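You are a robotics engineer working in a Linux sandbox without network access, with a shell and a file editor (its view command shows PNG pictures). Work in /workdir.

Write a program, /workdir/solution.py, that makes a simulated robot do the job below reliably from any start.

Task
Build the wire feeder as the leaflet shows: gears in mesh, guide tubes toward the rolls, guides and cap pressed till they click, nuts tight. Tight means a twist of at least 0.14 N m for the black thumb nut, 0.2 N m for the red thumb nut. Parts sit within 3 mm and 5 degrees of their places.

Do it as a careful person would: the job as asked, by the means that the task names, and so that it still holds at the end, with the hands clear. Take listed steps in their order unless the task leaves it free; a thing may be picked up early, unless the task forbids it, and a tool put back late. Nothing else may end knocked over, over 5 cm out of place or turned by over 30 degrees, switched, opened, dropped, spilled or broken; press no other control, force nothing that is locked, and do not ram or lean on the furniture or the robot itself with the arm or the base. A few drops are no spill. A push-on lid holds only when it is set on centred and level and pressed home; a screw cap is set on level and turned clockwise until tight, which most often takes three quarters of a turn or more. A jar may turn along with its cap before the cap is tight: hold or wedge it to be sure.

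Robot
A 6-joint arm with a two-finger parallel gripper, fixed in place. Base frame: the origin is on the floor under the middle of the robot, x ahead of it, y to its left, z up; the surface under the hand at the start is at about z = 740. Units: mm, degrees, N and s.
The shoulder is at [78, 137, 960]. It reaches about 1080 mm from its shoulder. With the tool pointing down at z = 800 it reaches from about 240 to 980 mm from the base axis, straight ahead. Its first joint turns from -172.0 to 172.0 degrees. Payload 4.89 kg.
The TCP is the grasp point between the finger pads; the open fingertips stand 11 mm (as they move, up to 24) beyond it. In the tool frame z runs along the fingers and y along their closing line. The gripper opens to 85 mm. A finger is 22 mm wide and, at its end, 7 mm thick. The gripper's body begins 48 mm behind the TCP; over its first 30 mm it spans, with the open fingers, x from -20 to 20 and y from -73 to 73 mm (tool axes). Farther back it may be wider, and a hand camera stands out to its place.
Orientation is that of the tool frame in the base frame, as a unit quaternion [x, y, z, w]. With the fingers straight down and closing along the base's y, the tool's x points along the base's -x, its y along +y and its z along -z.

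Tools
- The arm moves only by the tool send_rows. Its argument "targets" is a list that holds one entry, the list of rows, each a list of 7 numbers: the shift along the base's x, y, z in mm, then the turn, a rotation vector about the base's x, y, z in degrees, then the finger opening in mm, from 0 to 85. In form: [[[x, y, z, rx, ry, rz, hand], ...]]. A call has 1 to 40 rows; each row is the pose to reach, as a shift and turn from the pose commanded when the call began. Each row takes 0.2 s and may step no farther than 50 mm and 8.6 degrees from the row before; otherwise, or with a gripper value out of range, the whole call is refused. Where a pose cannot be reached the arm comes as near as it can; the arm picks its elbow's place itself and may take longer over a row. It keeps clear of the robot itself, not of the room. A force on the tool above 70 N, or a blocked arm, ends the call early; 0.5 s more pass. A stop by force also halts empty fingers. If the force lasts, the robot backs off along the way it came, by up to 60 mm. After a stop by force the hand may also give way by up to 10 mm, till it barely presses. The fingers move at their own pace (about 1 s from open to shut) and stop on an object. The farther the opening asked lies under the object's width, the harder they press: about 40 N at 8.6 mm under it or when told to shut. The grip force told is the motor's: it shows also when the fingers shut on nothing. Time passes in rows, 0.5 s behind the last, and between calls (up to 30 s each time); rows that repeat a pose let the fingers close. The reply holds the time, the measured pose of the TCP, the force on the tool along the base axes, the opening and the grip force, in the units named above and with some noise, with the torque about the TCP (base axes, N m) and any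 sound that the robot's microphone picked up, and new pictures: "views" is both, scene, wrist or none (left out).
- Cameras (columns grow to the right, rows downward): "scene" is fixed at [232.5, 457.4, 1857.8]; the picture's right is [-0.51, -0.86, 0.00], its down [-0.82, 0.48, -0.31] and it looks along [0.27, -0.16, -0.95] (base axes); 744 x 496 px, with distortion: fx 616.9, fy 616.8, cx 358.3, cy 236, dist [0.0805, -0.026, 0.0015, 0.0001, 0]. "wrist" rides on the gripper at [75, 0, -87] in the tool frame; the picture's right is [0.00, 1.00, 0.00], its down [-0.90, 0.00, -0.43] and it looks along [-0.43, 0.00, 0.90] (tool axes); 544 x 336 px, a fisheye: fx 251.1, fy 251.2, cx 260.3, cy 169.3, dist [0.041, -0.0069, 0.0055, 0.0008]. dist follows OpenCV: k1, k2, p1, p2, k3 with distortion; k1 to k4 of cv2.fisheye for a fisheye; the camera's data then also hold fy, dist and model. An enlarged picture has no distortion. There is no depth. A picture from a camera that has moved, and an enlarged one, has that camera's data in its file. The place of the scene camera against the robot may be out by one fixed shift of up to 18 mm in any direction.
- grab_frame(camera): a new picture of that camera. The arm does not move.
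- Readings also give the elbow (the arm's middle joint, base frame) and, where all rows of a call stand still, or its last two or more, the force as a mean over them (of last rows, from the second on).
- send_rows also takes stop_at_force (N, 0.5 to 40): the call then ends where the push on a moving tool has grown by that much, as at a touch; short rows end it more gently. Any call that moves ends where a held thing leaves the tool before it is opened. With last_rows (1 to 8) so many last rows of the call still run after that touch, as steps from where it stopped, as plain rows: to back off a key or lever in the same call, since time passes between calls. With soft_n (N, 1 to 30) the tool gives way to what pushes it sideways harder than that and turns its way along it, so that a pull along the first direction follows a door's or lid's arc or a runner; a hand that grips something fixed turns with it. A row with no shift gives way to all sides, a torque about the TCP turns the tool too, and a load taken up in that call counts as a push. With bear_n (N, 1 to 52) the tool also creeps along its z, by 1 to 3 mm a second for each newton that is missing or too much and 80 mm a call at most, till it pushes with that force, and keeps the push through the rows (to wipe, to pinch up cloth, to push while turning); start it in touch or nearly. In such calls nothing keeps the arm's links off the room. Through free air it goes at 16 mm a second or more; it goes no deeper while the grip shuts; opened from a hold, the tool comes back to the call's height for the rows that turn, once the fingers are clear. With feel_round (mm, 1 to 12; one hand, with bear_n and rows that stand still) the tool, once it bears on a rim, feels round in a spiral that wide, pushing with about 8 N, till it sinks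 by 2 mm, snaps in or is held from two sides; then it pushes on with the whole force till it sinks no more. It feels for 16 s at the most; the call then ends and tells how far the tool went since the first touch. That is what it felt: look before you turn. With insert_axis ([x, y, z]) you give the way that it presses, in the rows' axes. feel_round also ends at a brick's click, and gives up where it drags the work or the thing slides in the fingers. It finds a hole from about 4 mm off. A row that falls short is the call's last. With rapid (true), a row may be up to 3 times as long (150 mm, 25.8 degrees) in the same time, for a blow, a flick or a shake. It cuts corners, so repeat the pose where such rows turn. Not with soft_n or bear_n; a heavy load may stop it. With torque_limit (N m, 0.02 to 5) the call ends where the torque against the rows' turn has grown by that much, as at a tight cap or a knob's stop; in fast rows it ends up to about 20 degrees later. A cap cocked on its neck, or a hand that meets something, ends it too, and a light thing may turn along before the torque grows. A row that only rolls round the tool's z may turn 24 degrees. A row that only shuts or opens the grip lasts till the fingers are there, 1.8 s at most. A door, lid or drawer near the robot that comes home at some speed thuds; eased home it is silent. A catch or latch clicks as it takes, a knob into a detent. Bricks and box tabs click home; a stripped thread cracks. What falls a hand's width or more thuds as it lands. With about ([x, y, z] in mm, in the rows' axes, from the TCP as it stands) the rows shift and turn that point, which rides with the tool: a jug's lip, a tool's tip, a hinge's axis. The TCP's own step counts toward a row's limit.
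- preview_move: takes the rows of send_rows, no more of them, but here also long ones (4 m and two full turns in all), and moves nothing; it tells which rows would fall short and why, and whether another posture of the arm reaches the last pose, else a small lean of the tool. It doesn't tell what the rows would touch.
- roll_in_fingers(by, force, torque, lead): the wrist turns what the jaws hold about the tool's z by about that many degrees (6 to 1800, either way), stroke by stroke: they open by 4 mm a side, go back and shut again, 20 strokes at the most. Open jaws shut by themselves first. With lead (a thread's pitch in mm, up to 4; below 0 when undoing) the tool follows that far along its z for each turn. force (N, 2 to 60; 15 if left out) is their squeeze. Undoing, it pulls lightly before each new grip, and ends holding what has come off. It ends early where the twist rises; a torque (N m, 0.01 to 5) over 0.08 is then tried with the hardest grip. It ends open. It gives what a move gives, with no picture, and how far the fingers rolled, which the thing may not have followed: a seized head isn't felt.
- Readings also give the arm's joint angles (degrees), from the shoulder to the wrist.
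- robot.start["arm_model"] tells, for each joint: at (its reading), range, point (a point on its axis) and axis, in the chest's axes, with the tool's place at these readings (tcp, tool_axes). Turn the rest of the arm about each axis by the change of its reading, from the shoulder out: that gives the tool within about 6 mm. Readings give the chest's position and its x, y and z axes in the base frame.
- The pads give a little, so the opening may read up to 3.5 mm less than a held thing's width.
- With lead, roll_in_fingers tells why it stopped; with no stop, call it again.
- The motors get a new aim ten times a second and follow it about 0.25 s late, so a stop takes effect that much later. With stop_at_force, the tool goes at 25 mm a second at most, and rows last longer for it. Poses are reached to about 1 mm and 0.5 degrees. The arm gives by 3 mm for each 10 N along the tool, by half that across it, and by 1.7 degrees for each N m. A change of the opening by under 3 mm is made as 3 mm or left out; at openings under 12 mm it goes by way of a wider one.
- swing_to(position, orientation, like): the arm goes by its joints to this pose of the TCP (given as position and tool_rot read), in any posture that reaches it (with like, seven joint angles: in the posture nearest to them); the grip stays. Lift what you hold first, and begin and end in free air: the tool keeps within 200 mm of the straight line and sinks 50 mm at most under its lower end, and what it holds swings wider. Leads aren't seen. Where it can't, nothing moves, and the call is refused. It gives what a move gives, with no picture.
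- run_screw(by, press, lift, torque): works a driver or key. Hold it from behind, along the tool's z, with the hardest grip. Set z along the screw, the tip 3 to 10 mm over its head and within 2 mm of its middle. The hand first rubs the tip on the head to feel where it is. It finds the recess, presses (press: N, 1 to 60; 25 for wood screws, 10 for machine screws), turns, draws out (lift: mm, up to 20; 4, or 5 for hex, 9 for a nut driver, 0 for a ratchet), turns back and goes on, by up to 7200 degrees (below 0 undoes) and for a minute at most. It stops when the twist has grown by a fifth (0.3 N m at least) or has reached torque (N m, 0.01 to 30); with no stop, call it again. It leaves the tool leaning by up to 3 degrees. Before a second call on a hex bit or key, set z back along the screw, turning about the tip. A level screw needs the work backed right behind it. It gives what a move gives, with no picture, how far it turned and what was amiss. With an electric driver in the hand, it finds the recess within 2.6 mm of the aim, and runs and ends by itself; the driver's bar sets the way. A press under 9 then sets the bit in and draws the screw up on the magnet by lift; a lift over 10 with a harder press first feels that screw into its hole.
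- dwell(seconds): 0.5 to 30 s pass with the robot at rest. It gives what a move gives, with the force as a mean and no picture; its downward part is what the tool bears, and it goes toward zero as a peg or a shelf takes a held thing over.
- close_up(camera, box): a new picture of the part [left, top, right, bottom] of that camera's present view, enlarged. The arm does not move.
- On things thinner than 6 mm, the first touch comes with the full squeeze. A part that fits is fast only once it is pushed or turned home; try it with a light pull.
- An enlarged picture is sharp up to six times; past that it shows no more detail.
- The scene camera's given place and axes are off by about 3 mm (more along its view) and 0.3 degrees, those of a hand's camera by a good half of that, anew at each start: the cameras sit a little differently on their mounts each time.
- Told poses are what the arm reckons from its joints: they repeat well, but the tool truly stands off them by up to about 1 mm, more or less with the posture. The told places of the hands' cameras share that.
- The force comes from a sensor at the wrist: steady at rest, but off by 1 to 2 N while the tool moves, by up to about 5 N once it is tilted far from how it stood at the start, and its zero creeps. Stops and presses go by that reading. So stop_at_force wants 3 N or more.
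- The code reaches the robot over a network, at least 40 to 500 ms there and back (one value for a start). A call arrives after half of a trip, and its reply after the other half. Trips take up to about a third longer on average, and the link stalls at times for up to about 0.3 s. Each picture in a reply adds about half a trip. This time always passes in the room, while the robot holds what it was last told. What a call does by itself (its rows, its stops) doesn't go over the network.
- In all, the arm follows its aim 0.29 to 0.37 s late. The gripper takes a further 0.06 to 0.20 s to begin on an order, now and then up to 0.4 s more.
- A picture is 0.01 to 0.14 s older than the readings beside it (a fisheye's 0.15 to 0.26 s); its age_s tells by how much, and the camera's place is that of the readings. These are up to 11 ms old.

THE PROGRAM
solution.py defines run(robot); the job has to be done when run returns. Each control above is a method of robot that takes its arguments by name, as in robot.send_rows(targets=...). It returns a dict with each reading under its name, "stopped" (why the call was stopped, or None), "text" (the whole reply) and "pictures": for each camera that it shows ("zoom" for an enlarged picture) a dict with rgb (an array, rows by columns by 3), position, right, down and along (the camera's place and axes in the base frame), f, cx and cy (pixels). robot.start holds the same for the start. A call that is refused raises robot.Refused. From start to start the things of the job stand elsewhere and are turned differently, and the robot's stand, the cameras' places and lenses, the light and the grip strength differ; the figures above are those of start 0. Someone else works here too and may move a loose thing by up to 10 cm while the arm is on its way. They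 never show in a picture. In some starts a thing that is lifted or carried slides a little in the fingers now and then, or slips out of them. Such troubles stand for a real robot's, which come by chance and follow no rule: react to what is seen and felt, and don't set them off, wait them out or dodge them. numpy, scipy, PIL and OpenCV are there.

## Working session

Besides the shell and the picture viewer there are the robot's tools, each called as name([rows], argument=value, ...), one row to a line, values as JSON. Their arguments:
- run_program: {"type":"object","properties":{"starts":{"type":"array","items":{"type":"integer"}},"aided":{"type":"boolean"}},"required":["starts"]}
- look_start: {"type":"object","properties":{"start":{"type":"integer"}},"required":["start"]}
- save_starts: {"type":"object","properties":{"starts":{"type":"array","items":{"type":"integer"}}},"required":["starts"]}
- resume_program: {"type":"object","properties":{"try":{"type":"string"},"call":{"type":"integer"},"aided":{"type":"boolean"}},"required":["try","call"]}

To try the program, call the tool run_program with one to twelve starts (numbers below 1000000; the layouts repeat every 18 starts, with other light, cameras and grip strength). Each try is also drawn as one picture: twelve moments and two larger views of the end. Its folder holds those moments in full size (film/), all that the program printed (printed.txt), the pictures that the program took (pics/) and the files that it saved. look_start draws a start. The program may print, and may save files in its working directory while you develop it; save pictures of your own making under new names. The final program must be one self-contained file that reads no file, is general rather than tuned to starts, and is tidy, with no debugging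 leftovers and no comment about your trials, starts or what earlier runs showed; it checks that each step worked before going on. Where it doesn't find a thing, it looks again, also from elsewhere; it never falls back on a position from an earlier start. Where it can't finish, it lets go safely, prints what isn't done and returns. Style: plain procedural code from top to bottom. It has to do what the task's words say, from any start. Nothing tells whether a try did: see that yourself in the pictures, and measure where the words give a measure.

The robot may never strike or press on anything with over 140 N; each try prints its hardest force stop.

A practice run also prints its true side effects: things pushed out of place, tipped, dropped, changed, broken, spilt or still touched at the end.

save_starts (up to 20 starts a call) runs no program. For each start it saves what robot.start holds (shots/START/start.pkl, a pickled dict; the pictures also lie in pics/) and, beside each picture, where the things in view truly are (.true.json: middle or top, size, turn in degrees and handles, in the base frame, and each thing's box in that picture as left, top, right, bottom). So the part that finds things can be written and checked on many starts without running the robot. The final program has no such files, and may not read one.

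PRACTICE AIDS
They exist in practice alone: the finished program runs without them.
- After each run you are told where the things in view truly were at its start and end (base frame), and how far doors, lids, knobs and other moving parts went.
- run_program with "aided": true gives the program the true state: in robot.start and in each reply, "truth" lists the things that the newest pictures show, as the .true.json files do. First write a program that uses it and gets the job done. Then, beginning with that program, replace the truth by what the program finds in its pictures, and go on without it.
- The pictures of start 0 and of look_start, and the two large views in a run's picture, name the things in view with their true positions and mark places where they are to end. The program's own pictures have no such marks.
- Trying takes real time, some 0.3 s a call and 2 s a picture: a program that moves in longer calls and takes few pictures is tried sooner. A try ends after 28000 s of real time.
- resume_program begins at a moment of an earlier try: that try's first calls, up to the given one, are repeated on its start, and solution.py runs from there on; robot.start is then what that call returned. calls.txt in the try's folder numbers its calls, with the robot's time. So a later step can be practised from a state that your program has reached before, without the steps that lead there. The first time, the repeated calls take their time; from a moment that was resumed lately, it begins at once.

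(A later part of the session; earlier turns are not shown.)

run_program(starts=[126,127,128,129,130,131,132,133,134,135,136,137])

```text
start 126: the program ran to its end; ended at 1324 s after 514 calls; force stops 0; side effects: none; picture: runs/047_start126/film.png
truly, at the start (base frame, mm): black pinion middle [804.0, 604.0, 750.0], turned 52.0 degrees; cream gear middle [620.0, 616.0, 750.0], turned -106.0 degrees; steel feed roll middle [608.0, -204.0, 746.0], turned -121.0 degrees; green pressure arm middle [421.0, 332.0, 753.0], turned 131.0 degrees; cream gear middle [738.0, 672.0, 750.0], turned 175.0 degrees; steel feed roll middle [709.0, 233.0, 746.0], turned 50.0 degrees; green pressure arm middle [461.0, -26.0, 753.0], turned -45.0 degrees; black thumb nut middle [615.0, 40.0, 748.0], turned 142.0 degrees; red thumb nut middle [536.0, 123.0, 748.0], turned 148.0 degrees; black thumb nut middle [541.0, -76.0, 748.0], turned 150.0 degrees; red thumb nut middle [420.0, 86.0, 748.0], turned 170.0 degrees; white inlet guide middle [433.0, 441.0, 749.0], turned 125.0 degrees; blue centre guide middle [459.0, 692.0, 749.0], turned -159.0 degrees; brass outlet guide middle [596.0, 489.0, 749.0], turned 119.0 degrees; yellow shaft cap middle [521.0, 460.0, 747.0], turned -13.0 degrees; wire feeder body middle [575.0, 292.0, 783.0], turned -90.0 degrees
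truly, at the end (base frame, mm): black pinion middle [530.0, 315.0, 810.0], turned 90.0 degrees; cream gear middle [543.0, 345.0, 810.0], turned -118.0 degrees; steel feed roll middle [543.0, 285.0, 814.0], turned -44.0 degrees; green pressure arm middle [600.0, 345.0, 811.0], turned -90.0 degrees; cream gear middle [543.0, 285.0, 810.0], turned 136.0 degrees; steel feed roll middle [543.0, 345.0, 814.0], turned 152.0 degrees; green pressure arm middle [600.0, 285.0, 811.0], turned -90.0 degrees; black thumb nut middle [543.0, 345.0, 829.0], turned 73.0 degrees; red thumb nut middle [608.0, 345.0, 828.0], turned 19.0 degrees; black thumb nut middle [543.0, 285.0, 829.0], turned 142.0 degrees; red thumb nut middle [608.0, 285.0, 828.0], turned 35.0 degrees; white inlet guide middle [562.0, 382.0, 812.0], turned -92.0 degrees; blue centre guide middle [562.0, 315.0, 812.0], turned 91.0 degrees; brass outlet guide middle [562.0, 248.0, 812.0], turned -90.0 degrees; yellow shaft cap middle [530.0, 315.0, 827.0], turned -28.0 degrees; wire feeder body middle [574.0, 292.0, 783.0], turned -90.0 degrees
fitted 15 dropped {'arm'}

start 127: the program ran to its end; ended at 1363 s after 343 calls; force stops 0; side effects: none; picture: runs/047_start127/film.png
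truly, at the start (base frame, mm): black pinion middle [643.0, 808.0, 750.0], turned 61.0 degrees; cream gear middle [777.0, 628.0, 750.0], turned 138.0 degrees; steel feed roll middle [494.0, 298.0, 746.0], turned 168.0 degrees; green pressure arm middle [735.0, 94.0, 753.0], turned 8.0 degrees; cream gear middle [627.0, 533.0, 750.0], turned -78.0 degrees; steel feed roll middle [411.0, 115.0, 746.0], turned -103.0 degrees; green pressure arm middle [691.0, -86.0, 753.0], turned 152.0 degrees; black thumb nut middle [770.0, -3.0, 748.0], turned 175.0 degrees; red thumb nut middle [680.0, 79.0, 748.0], turned 18.0 degrees; black thumb nut middle [468.0, -9.0, 748.0], turned 33.0 degrees; red thumb nut middle [496.0, 110.0, 748.0], turned -51.0 degrees; white inlet guide middle [467.0, 675.0, 749.0], turned -5.0 degrees; blue centre guide middle [540.0, 538.0, 749.0], turned -76.0 degrees; brass outlet guide middle [511.0, 741.0, 749.0], turned -27.0 degrees; yellow shaft cap middle [750.0, 368.0, 747.0], turned -15.0 degrees
truly, at the end (base frame, mm): black pinion middle [568.0, 433.0, 750.0], turned 73.0 degrees; cream gear middle [777.0, 628.0, 750.0], turned 138.0 degrees; steel feed roll middle [494.0, 298.0, 746.0], turned 168.0 degrees; green pressure arm middle [735.0, 94.0, 753.0], turned 8.0 degrees; cream gear middle [627.0, 533.0, 750.0], turned -78.0 degrees; steel feed roll middle [411.0, 115.0, 746.0], turned -103.0 degrees; green pressure arm middle [691.0, -86.0, 753.0], turned 152.0 degrees; black thumb nut middle [770.0, -3.0, 748.0], turned 175.0 degrees; red thumb nut middle [680.0, 79.0, 748.0], turned 18.0 degrees; black thumb nut middle [468.0, -9.0, 748.0], turned 33.0 degrees; red thumb nut middle [496.0, 110.0, 748.0], turned -51.0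 degrees; white inlet guide middle [467.0, 675.0, 749.0], turned -5.0 degrees; blue centre guide middle [540.0, 538.0, 749.0], turned -76.0 degrees; brass outlet guide middle [511.0, 741.0, 749.0], turned -27.0 degrees; yellow shaft cap middle [750.0, 368.0, 747.0], turned -15.0 degrees; wire feeder body middle [625.0, 292.0, 783.0], turned -90.0 degrees
fitted 0 dropped {'pinion'}

start 128: the program ran to its end; ended at 1255 s after 536 calls; force stops 0; side effects: none; picture: runs/047_start128/film.png
truly, at the start (base frame, mm): black pinion middle [515.0, 766.0, 750.0], turned 141.0 degrees; cream gear middle [565.0, 566.0, 750.0], turned -160.0 degrees; steel feed roll middle [871.0, -58.0, 746.0], turned 40.0 degrees; green pressure arm middle [663.0, -242.0, 753.0], turned 19.0 degrees; cream gear middle [652.0, 521.0, 750.0], turned 178.0 degrees; steel feed roll middle [695.0, 57.0, 746.0], turned -147.0 degrees; green pressure arm middle [469.0, -160.0, 753.0], turned 146.0 degrees; black thumb nut middle [653.0, -98.0, 748.0], turned -133.0 degrees; red thumb nut middle [712.0, -81.0, 748.0], turned 63.0 degrees; black thumb nut middle [736.0, -15.0, 748.0], turned 13.0 degrees; red thumb nut middle [603.0, 13.0, 748.0], turned 169.0 degrees; white inlet guide middle [534.0, 147.0, 749.0], turned 173.0 degrees; blue centre guide middle [796.0, 415.0, 749.0], turned 91.0 degrees; brass outlet guide middle [802.0, 602.0, 749.0], turned 48.0 degrees; yellow shaft cap middle [632.0, 456.0, 747.0], turned 3.0 degrees
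truly, at the end (base frame, mm): black pinion middle [626.0, 262.0, 810.0], turned 95.0 degrees; cream gear middle [640.0, 232.0, 810.0], turned 138.0 degrees; steel feed roll middle [640.0, 232.0, 814.0], turned 48.0 degrees; green pressure arm middle [663.0, -242.0, 753.0], turned 19.0 degrees; cream gear middle [638.0, 292.0, 810.0], turned 154.0 degrees; steel feed roll middle [638.0, 292.0, 814.0], turned -116.0 degrees; green pressure arm middle [469.0, -160.0, 753.0], turned 146.0 degrees; black thumb nut middle [638.0, 292.0, 845.0], turned -1.0 degrees; red thumb nut middle [712.0, -81.0, 748.0], turned 63.0 degrees; black thumb nut middle [638.0, 292.0, 829.0], turned -145.0 degrees; red thumb nut middle [603.0, 13.0, 748.0], turned 169.0 degrees; white inlet guide middle [655.0, 330.0, 812.0], turned -89.0 degrees; blue centre guide middle [657.0, 263.0, 812.0], turned -88.0 degrees; brass outlet guide middle [660.0, 196.0, 812.0], turned -88.0 degrees; yellow shaft cap middle [626.0, 262.0, 827.0], turned -10.0 degrees; wire feeder body middle [671.0, 240.0, 783.0], turned -88.0 degrees
fitted 10 dropped {'black nut', 'outlet guide'}

start 129: the program ran to its end; ended at 1131 s after 480 calls; force stops 0; side effects: none; picture: runs/047_start129/film.png
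truly, at the start (base frame, mm): black pinion middle [917.0, 149.0, 750.0], turned 148.0 degrees; cream gear middle [768.0, 10.0, 750.0], turned 37.0 degrees; steel feed roll middle [802.0, -654.0, 746.0], turned 13.0 degrees; green pressure arm middle [738.0, -399.0, 753.0], turned 31.0 degrees; cream gear middle [800.0, 130.0, 750.0], turned -81.0 degrees; steel feed roll middle [887.0, -383.0, 746.0], turned -10.0 degrees; green pressure arm middle [527.0, -315.0, 753.0], turned -173.0 degrees; black thumb nut middle [602.0, -326.0, 748.0], turned -24.0 degrees; red thumb nut middle [685.0, -512.0, 748.0], turned -69.0 degrees; black thumb nut middle [557.0, -610.0, 748.0], turned -23.0 degrees; red thumb nut middle [627.0, -428.0, 748.0], turned 157.0 degrees; white inlet guide middle [803.0, 212.0, 749.0], turned -173.0 degrees; blue centre guide middle [620.0, 224.0, 749.0], turned 171.0 degrees; brass outlet guide middle [691.0, 133.0, 749.0], turned 164.0 degrees; yellow shaft cap middle [778.0, 341.0, 747.0], turned -8.0 degrees; wire feeder body middle [725.0, -208.0, 783.0], turned -90.0 degrees
truly, at the end (base frame, mm): black pinion middle [680.0, -185.0, 810.0], turned 90.0 degrees; cream gear middle [693.0, -155.0, 810.0], turned 43.0 degrees; steel feed roll middle [693.0, -215.0, 814.0], turned 46.0 degrees; green pressure arm middle [749.0, -215.0, 811.0], turned -90.0 degrees; cream gear middle [693.0, -215.0, 810.0], turned -134.0 degrees; steel feed roll middle [693.0, -155.0, 814.0], turned -47.0 degrees; green pressure arm middle [750.0, -155.0, 811.0], turned -89.0 degrees; black thumb nut middle [693.0, -155.0, 829.0], turned 40.0 degrees; red thumb nut middle [758.0, -215.0, 828.0], turned 155.0 degrees; black thumb nut middle [693.0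, -215.0, 829.0], turned -76.0 degrees; red thumb nut middle [758.0, -155.0, 828.0], turned 29.0 degrees; white inlet guide middle [711.0, -118.0, 812.0], turned -91.0 degrees; blue centre guide middle [712.0, -185.0, 812.0], turned 91.0 degrees; brass outlet guide middle [712.0, -252.0, 812.0], turned -90.0 degrees; yellow shaft cap middle [680.0, -185.0, 827.0], turned -51.0 degrees; wire feeder body middle [724.0, -208.0, 783.0], turned -90.0 degrees
fitted 15 dropped set()

start 130: the program ran to its end; ended at 1290 s after 465 calls; force stops 0; side effects: none; picture: runs/047_start130/film.png
truly, at the start (base frame, mm): black pinion middle [857.0, 245.0, 750.0], turned 176.0 degrees; cream gear middle [571.0, -84.0, 750.0], turned -52.0 degrees; steel feed roll middle [672.0, -393.0, 746.0], turned -56.0 degrees; green pressure arm middle [684.0, -496.0, 753.0], turned -140.0 degrees; cream gear middle [613.0, 340.0, 750.0], turned 33.0 degrees; steel feed roll middle [783.0, -302.0, 746.0], turned -149.0 degrees; green pressure arm middle [505.0, -186.0, 753.0], turned 169.0 degrees; black thumb nut middle [697.0, -313.0, 748.0], turned 71.0 degrees; red thumb nut middle [899.0, -288.0, 748.0], turned 143.0 degrees; black thumb nut middle [836.0, -364.0, 748.0], turned -131.0 degrees; red thumb nut middle [768.0, -464.0, 748.0], turned 178.0 degrees; white inlet guide middle [789.0, 130.0, 749.0], turned 165.0 degrees; blue centre guide middle [542.0, 103.0, 749.0], turned 101.0 degrees; brass outlet guide middle [738.0, 194.0, 749.0], turned 87.0 degrees; yellow shaft cap middle [577.0, -10.0, 747.0], turned 6.0 degrees
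truly, at the end (base frame, mm): black pinion middle [680.0, -85.0, 810.0], turned 90.0 degrees; cream gear middle [693.0, -55.0, 810.0], turned -46.0 degrees; steel feed roll middle [693.0, -114.0, 814.0], turned -44.0 degrees; green pressure arm middle [750.0, -115.0, 811.0], turned -89.0 degrees; cream gear middle [693.0, -115.0, 810.0], turned -44.0 degrees; steel feed roll middle [693.0, -54.0, 814.0], turned -136.0 degrees; green pressure arm middle [750.0, -55.0, 811.0], turned -89.0 degrees; black thumb nut middle [693.0, -55.0, 829.0], turned 137.0 degrees; red thumb nut middle [758.0, -55.0, 828.0], turned 6.0 degrees; black thumb nut middle [693.0, -115.0, 829.0], turned 162.0 degrees; red thumb nut middle [758.0, -115.0, 828.0], turned 51.0 degrees; white inlet guide middle [712.0, -18.0, 812.0], turned -90.0 degrees; blue centre guide middle [712.0, -85.0, 812.0], turned -89.0 degrees; brass outlet guide middle [712.0, -152.0, 812.0], turned -91.0 degrees; yellow shaft cap middle [680.0, -85.0, 827.0], turned -9.0 degrees; wire feeder body middle [724.0, -108.0, 783.0], turned -90.0 degrees
fitted 15 dropped set()

start 131: the program ran to its end; ended at 1143 s after 489 calls; force stops 0; side effects: none; picture: runs/047_start131/film.png
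truly, at the start (base frame, mm): black pinion middle [827.0, 533.0, 750.0], turned -84.0 degrees; cream gear middle [582.0, 492.0, 750.0], turned 156.0 degrees; steel feed roll middle [635.0, -101.0, 746.0], turned -110.0 degrees; green pressure arm middle [600.0, -277.0, 753.0], turned -97.0 degrees; cream gear middle [745.0, 385.0, 750.0], turned 19.0 degrees; steel feed roll middle [408.0, -149.0, 746.0], turned 180.0 degrees; green pressure arm middle [543.0, -166.0, 753.0], turned 90.0 degrees; black thumb nut middle [794.0, -104.0, 748.0], turned 141.0 degrees; red thumb nut middle [464.0, 214.0, 748.0], turned -180.0 degrees; black thumb nut middle [419.0, 0.0, 748.0], turned 3.0 degrees; red thumb nut middle [369.0, -36.0, 748.0], turned 87.0 degrees; white inlet guide middle [532.0, 652.0, 749.0], turned -116.0 degrees; blue centre guide middle [657.0, 540.0, 749.0], turned 116.0 degrees; brass outlet guide middle [710.0, 618.0, 749.0], turned 10.0 degrees; yellow shaft cap middle [686.0, 384.0, 747.0], turned -32.0 degrees; wire feeder body middle [625.0, 192.0, 783.0], turned -90.0 degrees
truly, at the end (base frame, mm): black pinion middle [581.0, 215.0, 810.0], turned -90.0 degrees; cream gear middle [593.0, 185.0, 810.0], turned 118.0 degrees; steel feed roll middle [593.0, 244.0, 814.0], turned -45.0 degrees; green pressure arm middle [650.0, 184.0, 811.0], turned -90.0 degrees; cream gear middle [593.0, 245.0, 810.0], turned 45.0 degrees; steel feed roll middle [593.0, 185.0, 814.0], turned -152.0 degrees; green pressure arm middle [650.0, 244.0, 811.0], turned -89.0 degrees; black thumb nut middle [593.0, 245.0, 829.0], turned 74.0 degrees; red thumb nut middle [658.0, 185.0, 828.0], turned -39.0 degrees; black thumb nut middle [593.0, 185.0, 829.0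], turned -11.0 degrees; red thumb nut middle [658.0, 245.0, 828.0], turned -23.0 degrees; white inlet guide middle [612.0, 282.0, 812.0], turned -91.0 degrees; blue centre guide middle [612.0, 215.0, 812.0], turned 90.0 degrees; brass outlet guide middle [612.0, 148.0, 812.0], turned -90.0 degrees; yellow shaft cap middle [580.0, 215.0, 827.0], turned -47.0 degrees; wire feeder body middle [624.0, 192.0, 783.0], turned -90.0 degrees
fitted 15 dropped set()

start 132: the program ran to its end; ended at 1234 s after 492 calls; force stops 0; side effects: none; picture: runs/047_start132/film.png
truly, at the start (base frame, mm): black pinion middle [776.0, 529.0, 750.0], turned -48.0 degrees; cream gear middle [749.0, 605.0, 750.0], turned -28.0 degrees; steel feed roll middle [907.0, 213.0, 746.0], turned 41.0 degrees; green pressure arm middle [513.0, 220.0, 753.0], turned 93.0 degrees; cream gear middle [563.0, 487.0, 750.0], turned 79.0 degrees; steel feed roll middle [830.0, 126.0, 746.0], turned 155.0 degrees; green pressure arm middle [723.0, 81.0, 753.0], turned 150.0 degrees; black thumb nut middle [658.0, 140.0, 748.0], turned 7.0 degrees; red thumb nut middle [667.0, -119.0, 748.0], turned -75.0 degrees; black thumb nut middle [954.0, -31.0, 748.0], turned -130.0 degrees; red thumb nut middle [708.0, -39.0, 748.0], turned -37.0 degrees; white inlet guide middle [648.0, 313.0, 749.0], turned -107.0 degrees; blue centre guide middle [692.0, 473.0, 749.0], turned -158.0 degrees; brass outlet guide middle [689.0, 708.0, 749.0], turned 117.0 degrees; yellow shaft cap middle [583.0, 381.0, 747.0], turned 48.0 degrees; wire feeder body middle [775.0, 292.0, 783.0], turned -90.0 degrees
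truly, at the end (base frame, mm): black pinion middle [730.0, 315.0, 810.0], turned -88.0 degrees; cream gear middle [743.0, 345.0, 810.0], turned -46.0 degrees; steel feed roll middle [743.0, 345.0, 814.0], turned 135.0 degrees; green pressure arm middle [800.0, 285.0, 811.0], turned -90.0 degrees; cream gear middle [743.0, 285.0, 810.0], turned 46.0 degrees; steel feed roll middle [743.0, 285.0, 814.0], turned 136.0 degrees; green pressure arm middle [800.0, 345.0, 811.0], turned -90.0 degrees; black thumb nut middle [743.0, 345.0, 829.0], turned -80.0 degrees; red thumb nut middle [808.0, 285.0, 828.0], turned 152.0 degrees; black thumb nut middle [743.0, 285.0, 829.0], turned -152.0 degrees; red thumb nut middle [808.0, 345.0, 828.0], turned -161.0 degrees; white inlet guide middle [762.0, 382.0, 812.0], turned -91.0 degrees; blue centre guide middle [762.0, 315.0, 812.0], turned 90.0 degrees; brass outlet guide middle [762.0, 248.0, 812.0], turned -90.0 degrees; yellow shaft cap middle [730.0, 315.0, 827.0], turned 48.0 degrees; wire feeder body middle [774.0, 292.0, 783.0], turned -90.0 degrees
fitted 15 dropped set()

start 133: the program ran to its end; ended at 1333 s after 515 calls; force stops 0; side effects: none; picture: runs/047_start133/film.png
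truly, at the start (base frame, mm): black pinion middle [506.0, 486.0, 750.0], turned -139.0 degrees; cream gear middle [702.0, 767.0, 750.0], turned 27.0 degrees; steel feed roll middle [593.0, -35.0, 746.0], turned -29.0 degrees; green pressure arm middle [705.0, -44.0, 753.0], turned 15.0 degrees; cream gear middle [814.0, 533.0, 750.0], turned -115.0 degrees; steel feed roll middle [802.0, -76.0, 746.0], turned -81.0 degrees; green pressure arm middle [734.0, 53.0, 753.0], turned 164.0 degrees; black thumb nut middle [904.0, -16.0, 748.0], turned 111.0 degrees; red thumb nut middle [803.0, 33.0, 748.0], turned -6.0 degrees; black thumb nut middle [534.0, 231.0, 748.0], turned -161.0 degrees; red thumb nut middle [935.0, 50.0, 748.0], turned -15.0 degrees; white inlet guide middle [606.0, 402.0, 749.0], turned -97.0 degrees; blue centre guide middle [559.0, 304.0, 749.0], turned -57.0 degrees; brass outlet guide middle [737.0, 510.0, 749.0], turned -122.0 degrees; yellow shaft cap middle [646.0, 559.0, 747.0], turned 137.0 degrees; wire feeder body middle [725.0, 242.0, 783.0], turned -90.0 degrees
truly, at the end (base frame, mm): black pinion middle [680.0, 265.0, 810.0], turned 180.0 degrees; cream gear middle [693.0, 235.0, 810.0], turned -44.0 degrees; steel feed roll middle [693.0, 295.0, 814.0], turned 63.0 degrees; green pressure arm middle [750.0, 235.0, 811.0], turned -90.0 degrees; cream gear middle [693.0, 295.0, 810.0], turned -118.0 degrees; steel feed roll middle [693.0, 235.0, 814.0], turned -44.0 degrees; green pressure arm middle [750.0, 295.0, 811.0], turned -89.0 degrees; black thumb nut middle [693.0, 235.0, 829.0], turned 89.0 degrees; red thumb nut middle [758.0, 295.0, 828.0], turned -144.0 degrees; black thumb nut middle [693.0, 295.0, 829.0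], turned 99.0 degrees; red thumb nut middle [758.0, 235.0, 828.0], turned -143.0 degrees; white inlet guide middle [711.0, 332.0, 812.0], turned -91.0 degrees; blue centre guide middle [712.0, 265.0, 812.0], turned 90.0 degrees; brass outlet guide middle [712.0, 198.0, 812.0], turned -90.0 degrees; yellow shaft cap middle [680.0, 265.0, 827.0], turned 122.0 degrees; wire feeder body middle [724.0, 242.0, 783.0], turned -90.0 degrees
fitted 15 dropped {'pinion'}

start 134: the program ran to its end; ended at 1515 s after 539 calls; force stops 0; side effects: none; picture: runs/047_start134/film.png
truly, at the start (base frame, mm): black pinion middle [462.0, 291.0, 750.0], turned -43.0 degrees; cream gear middle [719.0, 631.0, 750.0], turned 40.0 degrees; steel feed roll middle [755.0, 225.0, 746.0], turned 175.0 degrees; green pressure arm middle [436.0, 181.0, 753.0], turned 53.0 degrees; cream gear middle [549.0, 438.0, 750.0], turned -85.0 degrees; steel feed roll middle [439.0, -142.0, 746.0], turned 119.0 degrees; green pressure arm middle [744.0, 98.0, 753.0], turned 166.0 degrees; black thumb nut middle [628.0, -259.0, 748.0], turned 145.0 degrees; red thumb nut middle [529.0, -218.0, 748.0], turned -70.0 degrees; black thumb nut middle [812.0, -72.0, 748.0], turned 134.0 degrees; red thumb nut middle [573.0, -47.0, 748.0], turned 28.0 degrees; white inlet guide middle [684.0, 450.0, 749.0], turned 147.0 degrees; blue centre guide middle [623.0, 418.0, 749.0], turned 180.0 degrees; brass outlet guide middle [430.0, 638.0, 749.0], turned 176.0 degrees; yellow shaft cap middle [416.0, 430.0, 747.0], turned -96.0 degrees; wire feeder body middle [625.0, 242.0, 783.0], turned -90.0 degrees
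truly, at the end (base frame, mm): black pinion middle [580.0, 265.0, 810.0], turned 0.0 degrees; cream gear middle [593.0, 235.0, 810.0], turned 27.0 degrees; steel feed roll middle [593.0, 235.0, 814.0], turned -153.0 degrees; green pressure arm middle [650.0, 234.0, 811.0], turned -88.0 degrees; cream gear middle [593.0, 295.0, 810.0], turned -118.0 degrees; steel feed roll middle [593.0, 295.0, 814.0], turned -118.0 degrees; green pressure arm middle [650.0, 295.0, 811.0], turned -90.0 degrees; black thumb nut middle [593.0, 235.0, 829.0], turned 134.0 degrees; red thumb nut middle [658.0, 235.0, 828.0], turned 174.0 degrees; black thumb nut middle [593.0, 295.0, 829.0], turned 61.0 degrees; red thumb nut middle [658.0, 295.0, 828.0], turned -92.0 degrees; white inlet guide middle [611.0, 332.0, 812.0], turned -92.0 degrees; blue centre guide middle [612.0, 265.0, 812.0], turned 90.0 degrees; brass outlet guide middle [612.0, 198.0, 812.0], turned -90.0 degrees; yellow shaft cap middle [580.0, 265.0, 827.0], turned -111.0 degrees; wire feeder body middle [624.0, 242.0, 783.0], turned -90.0 degrees
fitted 15 dropped {'centre guide', 'outlet guide', 'roll'}

start 135: the program ran to its end; ended at 1480 s after 513 calls; force stops 0; side effects: none; picture: runs/047_start135/film.png
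truly, at the start (base frame, mm): black pinion middle [853.0, 343.0, 750.0], turned 143.0 degrees; cream gear middle [643.0, 509.0, 750.0], turned -6.0 degrees; steel feed roll middle [507.0, 152.0, 746.0], turned -118.0 degrees; green pressure arm middle [864.0, -138.0, 753.0], turned -85.0 degrees; cream gear middle [577.0, 416.0, 750.0], turned 168.0 degrees; steel feed roll middle [853.0, 199.0, 746.0], turned -110.0 degrees; green pressure arm middle [913.0, 73.0, 753.0], turned -11.0 degrees; black thumb nut middle [639.0, -6.0, 748.0], turned 149.0 degrees; red thumb nut middle [636.0, 127.0, 748.0], turned -57.0 degrees; black thumb nut middle [689.0, -67.0, 748.0], turned 81.0 degrees; red thumb nut middle [733.0, -150.0, 748.0], turned 151.0 degrees; white inlet guide middle [675.0, 579.0, 749.0], turned -133.0 degrees; blue centre guide middle [771.0, 746.0, 749.0], turned -78.0 degrees; brass outlet guide middle [754.0, 638.0, 749.0], turned -138.0 degrees; yellow shaft cap middle [861.0, 575.0, 747.0], turned -137.0 degrees
truly, at the end (base frame, mm): black pinion middle [680.0, 315.0, 810.0], turned -179.0 degrees; cream gear middle [693.0, 285.0, 810.0], turned -44.0 degrees; steel feed roll middle [693.0, 285.0, 814.0], turned -44.0 degrees; green pressure arm middle [750.0, 285.0, 811.0], turned -91.0 degrees; cream gear middle [693.0, 345.0, 810.0], turned 152.0 degrees; steel feed roll middle [693.0, 345.0, 814.0], turned -28.0 degrees; green pressure arm middle [750.0, 346.0, 811.0], turned -91.0 degrees; black thumb nut middle [693.0, 345.0, 829.0], turned 78.0 degrees; red thumb nut middle [758.0, 345.0, 828.0], turned 96.0 degrees; black thumb nut middle [693.0, 285.0, 829.0], turned 57.0 degrees; red thumb nut middle [758.0, 285.0, 828.0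], turned 19.0 degrees; white inlet guide middle [712.0, 382.0, 812.0], turned -91.0 degrees; blue centre guide middle [712.0, 315.0, 812.0], turned 90.0 degrees; brass outlet guide middle [712.0, 248.0, 812.0], turned -91.0 degrees; yellow shaft cap middle [681.0, 315.0, 827.0], turned -152.0 degrees; wire feeder body middle [725.0, 292.0, 783.0], turned -90.0 degrees
fitted 15 dropped set()

start 136: the program ran to its end; ended at 1271 s after 473 calls; force stops 0; side effects: none; picture: runs/047_start136/film.png
truly, at the start (base frame, mm): black pinion middle [835.0, 133.0, 750.0], turned -65.0 degrees; cream gear middle [722.0, 496.0, 750.0], turned 139.0 degrees; steel feed roll middle [544.0, -165.0, 746.0], turned -167.0 degrees; green pressure arm middle [723.0, -105.0, 753.0], turned -76.0 degrees; cream gear middle [608.0, 569.0, 750.0], turned 144.0 degrees; steel feed roll middle [617.0, -83.0, 746.0], turned 116.0 degrees; green pressure arm middle [630.0, -260.0, 753.0], turned -66.0 degrees; black thumb nut middle [666.0, -18.0, 748.0], turned -74.0 degrees; red thumb nut middle [809.0, -313.0, 748.0], turned 99.0 degrees; black thumb nut middle [560.0, -2.0, 748.0], turned -120.0 degrees; red thumb nut middle [917.0, -54.0, 748.0], turned -102.0 degrees; white inlet guide middle [853.0, 603.0, 749.0], turned -29.0 degrees; blue centre guide middle [584.0, 415.0, 749.0], turned 158.0 degrees; brass outlet guide middle [685.0, 348.0, 749.0], turned -48.0 degrees; yellow shaft cap middle [756.0, 372.0, 747.0], turned 39.0 degrees; wire feeder body middle [725.0, 142.0, 783.0], turned -90.0 degrees
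truly, at the end (base frame, mm): black pinion middle [680.0, 165.0, 810.0], turned 0.0 degrees; cream gear middle [693.0, 195.0, 810.0], turned 133.0 degrees; steel feed roll middle [693.0, 135.0, 814.0], turned -152.0 degrees; green pressure arm middle [750.0, 195.0, 811.0], turned -89.0 degrees; cream gear middle [693.0, 135.0, 810.0], turned 118.0 degrees; steel feed roll middle [693.0, 195.0, 814.0], turned 133.0 degrees; green pressure arm middle [750.0, 135.0, 811.0], turned -90.0 degrees; black thumb nut middle [693.0, 195.0, 829.0], turned -145.0 degrees; red thumb nut middle [758.0, 195.0, 828.0], turned -18.0 degrees; black thumb nut middle [693.0, 135.0, 829.0], turned 171.0 degrees; red thumb nut middle [758.0, 135.0, 828.0], turned 90.0 degrees; white inlet guide middle [712.0, 232.0, 812.0], turned -90.0 degrees; blue centre guide middle [712.0, 165.0, 812.0], turned 90.0 degrees; brass outlet guide middle [712.0, 98.0, 812.0], turned -90.0 degrees; yellow shaft cap middle [680.0, 165.0, 827.0], turned 26.0 degrees; wire feeder body middle [724.0, 142.0, 783.0], turned -90.0 degrees
fitted 15 dropped {'gear'}

start 137: the program ran to its end; ended at 1307 s after 475 calls; force stops 0; side effects: none; picture: runs/047_start137/film.png
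truly, at the start (base frame, mm): black pinion middle [497.0, 139.0, 750.0], turned 148.0 degrees; cream gear middle [508.0, 550.0, 750.0], turned 9.0 degrees; steel feed roll middle [557.0, -77.0, 746.0], turned 48.0 degrees; green pressure arm middle [726.0, 34.0, 753.0], turned 7.0 degrees; cream gear middle [448.0, 227.0, 750.0], turned -108.0 degrees; steel feed roll middle [632.0, -275.0, 746.0], turned 90.0 degrees; green pressure arm middle [668.0, -137.0, 753.0], turned -13.0 degrees; black thumb nut middle [649.0, 89.0, 748.0], turned -3.0 degrees; red thumb nut middle [488.0, -136.0, 748.0], turned -81.0 degrees; black thumb nut middle [842.0, 64.0, 748.0], turned -91.0 degrees; red thumb nut middle [476.0, -79.0, 748.0], turned -108.0 degrees; white inlet guide middle [698.0, 616.0, 749.0], turned 45.0 degrees; blue centre guide middle [643.0, 440.0, 749.0], turned 161.0 degrees; brass outlet guide middle [532.0, 757.0, 749.0], turned -21.0 degrees; yellow shaft cap middle [672.0, 678.0, 747.0], turned -111.0 degrees; wire feeder body middle [625.0, 242.0, 783.0], turned -90.0 degrees
truly, at the end (base frame, mm): black pinion middle [580.0, 265.0, 810.0], turned -179.0 degrees; cream gear middle [593.0, 235.0, 810.0], turned -44.0 degrees; steel feed roll middle [594.0, 295.0, 814.0], turned 152.0 degrees; green pressure arm middle [650.0, 295.0, 811.0], turned -91.0 degrees; cream gear middle [593.0, 295.0, 810.0], turned -118.0 degrees; steel feed roll middle [593.0, 235.0, 814.0], turned 136.0 degrees; green pressure arm middle [650.0, 234.0, 811.0], turned -88.0 degrees; black thumb nut middle [593.0, 295.0, 829.0], turned -106.0 degrees; red thumb nut middle [658.0, 235.0, 828.0], turned 167.0 degrees; black thumb nut middle [593.0, 235.0, 829.0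], turned -132.0 degrees; red thumb nut middle [658.0, 295.0, 828.0], turned 142.0 degrees; white inlet guide middle [612.0, 332.0, 812.0], turned -91.0 degrees; blue centre guide middle [612.0, 265.0, 812.0], turned 90.0 degrees; brass outlet guide middle [612.0, 198.0, 812.0], turned -90.0 degrees; yellow shaft cap middle [581.0, 265.0, 827.0], turned -130.0 degrees; wire feeder body middle [624.0, 242.0, 783.0], turned -90.0 degrees
fitted 15 dropped set()
```

```bash
cd /workdir; cut -c1-210 runs/047_start127/trace.txt | head -90
```

```text
#2 t4 find_feeder  -> True 
#4 t6 find_leaflet  -> True 
#19 t32 calibrate  -> True 
calib P(624.6 314.9 798.1|0.0 -0.1 -90.1) P(-0.6 0.0 -0.6|0.0 0.1 0.3) [1.0 -0.8 0.3] P(75.2 -0.0 -87.4|-20.0 -20.0 88.4)
#31 t87 survey  -> None cpu43
    plate P(0.0 -0.1 0.0|0.0 0.0 0.0) share 0.99
#35 t102   inspect (<kind=black nut pose=P(644.6 804.7 739.8|0.0 0.0 0.0) share=0.57 close=False lead=0.15>) -> None 
#35 t102  locate (pinion) -> <kind=pinion pose=P(643.7 808.5 739.8|0.0 0.0 61.1) share=0.75 close=True lead=0.15> 
#35 t102  plan_moving  -> (<width=16 risk=4.50>,P(545.0 634.9 739.8|0.0 0.0 60.0)) 
#38 t113  pick  -> False 
#40 t115   inspect (<kind=pinion pose=P(643.7 808.5 739.8|0.0 0.0 61.1) share=0.75 close=False lead=0.15>) -> None 
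#44 t128   look_round  -> None cpu9
#44 t128  locate (pinion) -> <kind=pinion pose=P(707.1 837.1 739.8|0.0 0.0 60.0) share=0.77 close=True lead=0.15> cpu10
#44 t128  plan_moving  -> (<width=16 risk=6.75>,P(545.0 634.9 739.8|0.0 0.0 60.0)) 
#49 t144  pick  -> True 
    grip change [-0.0 -0.2 0.4] [0.0 -0.0 -0.1] shares 0.97 0.97 0.97 gap 16.0 N 39.2 
   #53 send_rows {'stop_at_force': 4.0} [-308.4 -85.8 -23.1] F [0.4, 1.1, 0.6] M [-0.1, -0.02, 0.0] gap 16.0 | stopped in row 9: force
#55 t155  set_down  -> True 
#55 t155  locate (pinion) -> <kind=pinion pose=P(545.0 634.9 739.8|0.0 0.0 60.0) share=1.00 close=True lead=0.15> 
#61 t169  pick  -> True 
   #62 send_rows {} [-39.3 -47.8 112.1] F [-0.2, 0.8, 0.6] M [-0.11, -0.02, 0.0] gap 0.0 | heard: thud / stopped in row 11: the held thing left the tool
    TRAVEL FAILED 1 calls; from P(545.8 634.5 806.3|-47.2 173.7 0.0) to P(580.5 315.1 874.8|89.7 -155.9 0.3) at P(576.6 354.2 910.1|-84.4 158.9 -0.4) reach 259 roll -41 stopped in row 11: the held thing left th
#62 t172  install  -> False 
The pinion slipped out of the fingers.
#67 t191   look_round  -> None cpu21
#69 t206   search_feeder  -> None 
#69 t206  look_for_dropped  -> None cpu21
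#79 t234    any_pose  -> <kind=pinion pose=P(568.3 432.8 740.0|-0.4 -0.1 72.9) share=0.88 close=True lead=0.15> cpu19
#79 t234   inspect (<kind=pinion pose=P(568.6 432.8 739.8|0.0 0.0 73.3) share=0.56 close=False lead=0.15>) -> None cpu25
#79 t234  locate (pinion) -> <kind=pinion pose=P(568.3 432.8 740.0|-0.4 -0.1 72.9) share=0.88 close=True lead=0.15> cpu25
#82 t261  pick  -> False 
#92 t288    any_pose  -> <kind=pinion pose=P(568.3 433.0 740.3|0.2 -0.0 -17.4) share=0.88 close=True lead=0.15> cpu19
#92 t288   inspect (<kind=pinion pose=P(568.3 432.8 740.0|-0.4 -0.1 72.9) share=0.88 close=False lead=0.15>) -> None cpu25
#92 t288  locate (pinion) -> <kind=pinion pose=P(568.3 433.0 740.3|0.2 -0.0 -17.4) share=0.88 close=True lead=0.15> cpu25
#95 t315  pick  -> False 
#105 t343    any_pose  -> <kind=pinion pose=P(568.4 433.1 740.2|-0.2 -0.0 72.8) share=0.88 close=True lead=0.15> cpu21
#105 t343   inspect (<kind=pinion pose=P(568.3 433.0 740.3|0.2 -0.0 -17.4) share=0.88 close=False lead=0.15>) -> None cpu27
#105 t343  locate (pinion) -> <kind=pinion pose=P(568.4 433.1 740.2|-0.2 -0.0 72.8) share=0.88 close=True lead=0.15> cpu27
#108 t372  pick  -> False 
#118 t400    any_pose  -> <kind=pinion pose=P(568.3 433.0 740.2|-0.1 -0.2 -17.3) share=0.86 close=True lead=0.15> cpu20
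#118 t400   inspect (<kind=pinion pose=P(568.4 433.1 740.2|-0.2 -0.0 72.8) share=0.88 close=False lead=0.15>) -> None cpu26
#118 t400  locate (pinion) -> <kind=pinion pose=P(568.3 433.0 740.2|-0.1 -0.2 -17.3) share=0.86 close=True lead=0.15> cpu26
#121 t428  pick  -> False 
#131 t456    any_pose  -> <kind=pinion pose=P(568.4 433.0 740.2|-0.4 -0.2 72.8) share=0.87 close=True lead=0.15> cpu21
#131 t456   inspect (<kind=pinion pose=P(568.3 433.0 740.2|-0.1 -0.2 -17.3) share=0.86 close=False lead=0.15>) -> None cpu27
#131 t456  locate (pinion) -> <kind=pinion pose=P(568.4 433.0 740.2|-0.4 -0.2 72.8) share=0.87 close=True lead=0.15> cpu27
#134 t485  pick  -> False 
#144 t512    any_pose  -> <kind=pinion pose=P(568.3 433.0 740.1|-0.4 -0.1 72.9) share=0.87 close=True lead=0.15> cpu21
#144 t512   inspect (<kind=pinion pose=P(568.4 433.0 740.2|-0.4 -0.2 72.8) share=0.87 close=False lead=0.15>) -> None cpu27
#144 t512  locate (pinion) -> <kind=pinion pose=P(568.3 433.0 740.1|-0.4 -0.1 72.9) share=0.87 close=True lead=0.15> cpu27
#147 t541  pick  -> False 
#157 t569    any_pose  -> <kind=pinion pose=P(568.4 433.2 740.6|-0.1 -0.2 -17.2) share=0.86 close=True lead=0.15> cpu20
#157 t569   inspect (<kind=pinion pose=P(568.3 433.0 740.1|-0.4 -0.1 72.9) share=0.87 close=False lead=0.15>) -> None cpu26
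#157 t569  locate (pinion) -> <kind=pinion pose=P(568.4 433.2 740.6|-0.1 -0.2 -17.2) share=0.86 close=True lead=0.15> cpu26
#160 t597  pick  -> False 
#170 t624    any_pose  -> <kind=pinion pose=P(568.3 432.9 740.3|-0.0 -0.3 -17.2) share=0.89 close=True lead=0.15> cpu20
#170 t624   inspect (<kind=pinion pose=P(568.4 433.2 740.6|-0.1 -0.2 -17.2) share=0.86 close=False lead=0.15>) -> None cpu25
#170 t624  locate (pinion) -> <kind=pinion pose=P(568.3 432.9 740.3|-0.0 -0.3 -17.2) share=0.89 close=True lead=0.15> cpu25
#173 t652  pick  -> False 
#183 t680    any_pose  -> <kind=pinion pose=P(568.3 432.8 740.1|-0.0 -0.0 72.8) share=0.87 close=True lead=0.15> cpu19
#183 t680   inspect (<kind=pinion pose=P(568.3 432.9 740.3|-0.0 -0.3 -17.2) share=0.89 close=False lead=0.15>) -> None cpu25
#183 t680  locate (pinion) -> <kind=pinion pose=P(568.3 432.8 740.1|-0.0 -0.0 72.8) share=0.87 close=True lead=0.15> cpu25
#186 t707  pick  -> False 
#196 t734    any_pose  -> <kind=pinion pose=P(568.3 433.0 740.3|-0.3 -0.0 72.8) share=0.86 close=True lead=0.15> cpu19
#196 t734   inspect (<kind=pinion pose=P(568.3 432.8 740.1|-0.0 -0.0 72.8) share=0.87 close=False lead=0.15>) -> None cpu25
#196 t734  locate (pinion) -> <kind=pinion pose=P(568.3 433.0 740.3|-0.3 -0.0 72.8) share=0.86 close=True lead=0.15> cpu25
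#199 t762  pick  -> False 
#209 t789    any_pose  -> <kind=pinion pose=P(568.2 432.9 740.4|-0.2 -0.1 162.7) share=0.87 close=True lead=0.15> cpu19
#209 t789   inspect (<kind=pinion pose=P(568.3 433.0 740.3|-0.3 -0.0 72.8) share=0.86 close=False lead=0.15>) -> None cpu24
#209 t789  locate (pinion) -> <kind=pinion pose=P(568.2 432.9 740.4|-0.2 -0.1 162.7) share=0.87 close=True lead=0.15> cpu24
#212 t817  pick  -> False 
#222 t844    any_pose  -> <kind=pinion pose=P(568.2 433.1 740.4|-0.0 -0.0 -17.2) share=0.87 close=True lead=0.15> cpu19
#222 t844   inspect (<kind=pinion pose=P(568.2 432.9 740.4|-0.2 -0.1 162.7) share=0.87 close=False lead=0.15>) -> None cpu25
#222 t844  locate (pinion) -> <kind=pinion pose=P(568.2 433.1 740.4|-0.0 -0.0 -17.2) share=0.87 close=True lead=0.15> cpu25
#225 t872  pick  -> False 
#235 t898    any_pose  -> <kind=pinion pose=P(568.4 433.0 740.2|0.1 0.0 -17.4) share=0.88 close=True lead=0.15> cpu19
#235 t898   inspect (<kind=pinion pose=P(568.2 433.1 740.4|-0.0 -0.0 -17.2) share=0.87 close=False lead=0.15>) -> None cpu24
#235 t898  locate (pinion) -> <kind=pinion pose=P(568.4 433.0 740.2|0.1 0.0 -17.4) share=0.88 close=True lead=0.15> cpu24
#238 t926  pick  -> False 
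#248 t953    any_pose  -> <kind=pinion pose=P(568.3 432.9 740.2|-0.1 -0.1 72.9) share=0.87 close=True lead=0.15> cpu20
#248 t953   inspect (<kind=pinion pose=P(568.4 433.0 740.2|0.1 0.0 -17.4) share=0.88 close=False lead=0.15>) -> None cpu26
#248 t953  locate (pinion) -> <kind=pinion pose=P(568.3 432.9 740.2|-0.1 -0.1 72.9) share=0.87 close=True lead=0.15> cpu26
#251 t981  pick  -> False 
#261 t1009    any_pose  -> <kind=pinion pose=P(568.3 433.0 740.1|-0.2 -0.2 72.8) share=0.87 close=True lead=0.15> cpu20
#261 t1009   inspect (<kind=pinion pose=P(568.3 432.9 740.2|-0.1 -0.1 72.9) share=0.87 close=False lead=0.15>) -> None cpu26
#261 t1009  locate (pinion) -> <kind=pinion pose=P(568.3 433.0 740.1|-0.2 -0.2 72.8) share=0.87 close=True lead=0.15> cpu26
#264 t1037  pick  -> False 
#274 t1065    any_pose  -> <kind=pinion pose=P(568.3 433.0 740.1|-0.3 -0.1 72.8) share=0.87 close=True lead=0.15> cpu20
#274 t1065   inspect (<kind=pinion pose=P(568.3 433.0 740.1|-0.2 -0.2 72.8) share=0.87 close=False lead=0.15>) -> None cpu26
#274 t1065  locate (pinion) -> <kind=pinion pose=P(568.3 433.0 740.1|-0.3 -0.1 72.8) share=0.87 close=True lead=0.15> cpu26
```

```bash
cd /workdir && n=$(grep -n "black nut slipped" runs/047_start128/trace.txt | head -1 | cut -d: -f1); echo $n; cut -c1-210 runs/047_start128/trace.txt | tail -n +$((n-25)) | head -70
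```

```text
188
#282 t592  install  -> True 
#282 t592 assemble  -> True 
    plate P(-0.2 0.2 -0.0|0.0 -0.0 -0.0) share 1.00
#286 t598   inspect (<kind=roll pose=P(871.4 -56.1 740.9|0.0 0.0 40.0) share=0.86 close=False lead=0.15>) -> None 
#286 t598  locate (roll) -> <kind=roll pose=P(871.3 -56.1 740.9|0.0 0.0 39.5) share=0.80 close=True lead=0.15> 
#291 t608  pick  -> True 
    plate P(0.2 -0.4 0.0|-0.0 0.0 0.1) share 0.84
    grip change [0.0 0.6 0.5] [-0.0 -0.0 -0.0] shares 0.96 0.96 0.97 gap 37.0 N 34.7 
   #296 send_rows {'stop_at_force': 5.0} [29.9 -30.6 45.1] F [0.2, 0.2, -0.4] M [-0.03, 0.03, 0.01] gap 37.0 | stopped in row 7: force
   #297 send_rows {'bear_n': 7} [29.8 -30.6 34.8] F [-1.1, 0.0, 5.7] M [-0.02, 0.1, 0.0] gap 37.0 | 
#297 t620   ease_in  -> True 
    at let-go roll P(29.7 -30.7 9.4|-0.1 -0.1 135.4) F [-1.1, 0.0, 5.7]
    seat roll P(0.1 -0.2 1.1|-0.0 -0.0 0.3) share 0.96
#300 t624  install  -> True 
#300 t624 assemble  -> True 
    plate P(-0.7 0.3 -0.0|0.0 -0.0 -0.1) share 0.97
#302 t626  locate (black nut) -> <kind=black nut pose=P(736.8 -13.8 740.9|0.0 0.0 0.0) share=0.92 close=True lead=0.15> 
#307 t636  pick  -> True 
    plate P(1.7 -0.2 0.0|0.0 -0.0 -0.0) share 0.98
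    grip change [0.0 0.4 1.0] [-0.0 -0.0 -0.0] shares 0.91 0.91 0.92 gap 25.7 N 34.2 
   #312 send_rows {'stop_at_force': 4.0} [-30.7 -31.0 60.7] F [0.2, 0.6, 0.1] M [-0.03, 0.0, 0.02] gap 25.7 | stopped in row 5: force
   #313 send_rows {'torque_limit': 0.1} [-30.8 -31.1 60.7] F [0.6, 3.7, 2.2] M [0.02, 0.02, 0.03] gap 25.7 | 
#354 t783   tighten  -> False 
   #355 send_rows {'stop_at_force': 15} [-29.9 -31.8 73.0] F [-0.5, 0.3, -0.1] M [-0.05, -0.06, 0.01] gap 0.0 | stopped in row 4: the held thing left the tool
#355 t784  install  -> False 
The black nut slipped out of the fingers.
#360 t795   look_round  -> None cpu4
#369 t814    any_pose  -> <kind=black nut pose=P(643.1 296.2 822.4|0.5 0.5 -106.8) share=0.88 close=True lead=0.15> cpu6
#369 t814   search_feeder  -> None cpu7
#369 t814  look_for_dropped  -> None cpu11
#369 t814  locate (black nut) -> <kind=black nut pose=P(643.1 296.2 822.4|0.5 0.5 -106.8) share=0.88 close=True lead=0.15> 
#369 t814  plan_moving  -> (<width=26 risk=0.00>,P(514.3 286.1 740.9|-0.0 -0.0 -100.0)) cpu5
   #374 send_rows {'stop_at_force': 25} [-30.8 -32.9 55.3] F [-5.0, -1.9, 0.6] M [-0.05, 0.14, 0.03] gap 25.7 | stopped in row 2: force
    at let-go black nut P(-30.6 -33.3 23.6|-0.4 0.3 -16.9) F [-5.0, -1.9, 0.6]
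#376 t839  pick  -> False 
#386 t860     any_pose  -> <kind=black nut pose=P(641.1 295.4 822.3|0.5 0.1 -91.9) share=0.92 close=True lead=0.15> cpu6
#386 t860    search_feeder  -> None cpu7
#386 t860   inspect (<kind=black nut pose=P(643.1 296.2 822.4|0.5 0.5 -106.8) share=0.88 close=False lead=0.15>) -> None cpu7
#386 t860  locate (black nut) -> <kind=black nut pose=P(641.1 295.4 822.3|0.5 0.1 -91.9) share=0.92 close=True lead=0.15> cpu7
#386 t860  plan_moving  -> (<width=26 risk=0.00>,P(514.3 286.1 740.9|0.0 0.0 -80.0)) cpu5
   #391 send_rows {'stop_at_force': 25} [-29.3 -34.3 55.5] F [-4.1, -3.1, 0.0] M [-0.06, 0.14, 0.03] gap 25.7 | stopped in row 2: force
    at let-go black nut P(-29.5 -34.5 23.3|-0.3 -0.1 -2.0) F [-4.1, -3.1, 0.0]
#393 t884  pick  -> False 
#402 t900     any_pose  -> <kind=black nut pose=P(639.5 294.4 822.3|0.2 -0.1 -102.8) share=0.89 close=True lead=0.15> cpu6
#402 t900    search_feeder  -> None cpu7
#402 t900   inspect (<kind=black nut pose=P(641.1 295.4 822.3|0.5 0.1 -91.9) share=0.92 close=False lead=0.15>) -> None cpu7
#402 t900  locate (black nut) -> <kind=black nut pose=P(639.5 294.4 822.3|0.2 -0.1 -102.8) share=0.89 close=True lead=0.15> cpu7
#402 t900  plan_moving  -> (<width=26 risk=0.00>,P(514.3 286.1 740.9|-0.0 -0.0 -100.0)) cpu4
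   #407 send_rows {'stop_at_force': 25} [-28.1 -36.7 54.9] F [-4.7, -1.3, 0.7] M [-0.08, 0.15, 0.02] gap 26.1 | stopped in row 2: force
    at let-go black nut P(-28.5 -36.6 23.4|-0.2 -0.2 -12.9) F [-4.7, -1.3, 0.7]
#409 t925  pick  -> False 
#418 t940     any_pose  -> None cpu7
#418 t940    search_feeder  -> None cpu7
#418 t940   inspect (<kind=black nut pose=P(639.5 294.4 822.3|0.2 -0.1 -102.8) share=0.89 close=False lead=0.15>) -> None cpu7
#422 t953   look_round  -> None 
#424 t957   inspect (<kind=black nut pose=P(653.5 -96.7 740.9|0.0 0.0 0.0) share=0.95 close=False lead=0.15>) -> None 
#424 t957  locate (black nut) -> <kind=black nut pose=P(653.6 -97.1 740.9|0.0 0.0 0.0) share=0.93 close=True lead=0.15> cpu8
#429 t970  pick  -> True 
    plate P(0.2 -4.6 0.0|-0.0 0.0 2.2) share 0.97
    grip change [-0.0 0.1 -0.3] [-0.0 0.0 0.0] shares 0.82 0.82 0.83 gap 25.7 N 34.8 
   #435 send_rows {'stop_at_force': 4.0} [-30.9 -29.5 70.6] F [0.5, 0.3, 1.4] M [-0.06, 0.03, 0.01] gap 25.7 | stopped in row 3: force
   #436 send_rows {'torque_limit': 0.1} [-28.0 -31.8 70.4] F [0.5, 1.4, 3.9] M [-0.02, 0.1, 0.03] gap 25.7 | 
   #458 send_rows {'torque_limit': 0.08} [-30.5 -31.3 60.9] F [0.4, -0.5, 3.5] M [0.05, 0.01, -0.01] gap 25.7 | stopped in row 3: the torque grew by the amount asked
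   #460 send_rows {'torque_limit': 0.266} [-29.9 -30.9 58.1] F [-0.4, -0.1, 0.7] M [-0.01, -0.07, -0.22] gap 26.1 | stopped in row 8: the torque grew by the amount asked
   #462 send_rows {'torque_limit': 0.266} [-29.8 -31.0 60.8] F [-0.7, 0.0, 3.1] M [-0.02, -0.06, 0.02] gap 25.7 | 
   #464 send_rows {'torque_limit': 0.08} [-29.8 -31.0 60.7] F [-0.2, -0.5, 2.9] M [0.05, 0.08, 0.03] gap 25.7 | stopped in row 3: the torque grew by the amount asked
   #466 send_rows {'torque_limit': 0.266} [-29.5 -31.1 58.4] F [-0.1, -0.8, 0.4] M [0.09, 0.05, -0.06] gap 25.7 | stopped in row 5: the torque grew by the amount asked
#466 t1074   tighten  -> True 
    at let-go black nut P(-29.1 -31.6 26.5|-0.8 -0.6 -54.5) F [-0.1, -0.8, 0.4]
    seat black nut P(0.1 -0.0 0.2|0.0 -0.0 0.0) share 0.47
```

```bash
cd /workdir && cat dev/show.py; python3 dev/show.py runs/047_start127 71-93; sed -n 340,362p runs/047_start128/calls.txt; ls runs/047_start128/film
```

```text
from lib import *
L=pickle.load(open(sys.argv[1]+'/log.pkl','rb'))
size=int(os.environ.get('SZ',300)); ims=[]
def getshot(d):
    s=dict(d); s['rgb']=cv2.imdecode(d['jpg'],1); s['tones']=tones(s['rgb']); return s
sel=[]
for a in sys.argv[2:]:
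    if '-' in a: lo,hi=map(int,a.split('-')); sel+=[d for d in L['log'] if lo<=d['call']<=hi]
    else: sel+=[d for d in L['log'] if d['call']==int(a)]
for d in sel:
    s=getshot(d); fits=[f for f in d['fits'] if f[0][0]!='other']
    if d['radius']>60:
        best=[]
        for f in sorted(fits,key=lambda f:-f[3]):
            if all(length((f[2]-g[2])[:2,3])>30 for g in best): best.append(f)
        fits=best
    else: fits=fits[-1:]
    if os.environ.get('RAW'): fits=[]
    ims.append(overlay(s,[(SHAPES[f[0][0]],f[2]) for f in fits],1.3,size/s['rgb'].shape[1],'#%d '%d['call']+' '.join('%s %.2f'%(f[0][0][:7],f[3]) for f in fits)))
save('pics/v.png',tile(ims,min(len(ims),1500//size)))
340 735.0 s send_rows
341 738.4 s send_rows
342 741.9 s send_rows
343 746.1 s send_rows
344 749.5 s send_rows
345 752.7 s send_rows
346 756.2 s send_rows
347 759.5 s send_rows
348 763.0 s send_rows
349 766.4 s send_rows
350 769.8 s send_rows
351 772.8 s send_rows
352 776.5 s send_rows
353 779.5 s send_rows
354 783.1 s send_rows
355 784.3 s send_rows
356 787.3 s send_rows
357 789.0 s send_rows
358 789.1 s close_up
359 795.2 s send_rows
360 795.4 s close_up
361 799.9 s send_rows
362 800.1 s close_up
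00_0s.png
01_42s.png
02_107s.png
03_156s.png
04_224s.png
05_312s.png
06_388s.png
07_541s.png
08_746s.png
09_921s.png
10_1082s.png
11_1255s.png
```

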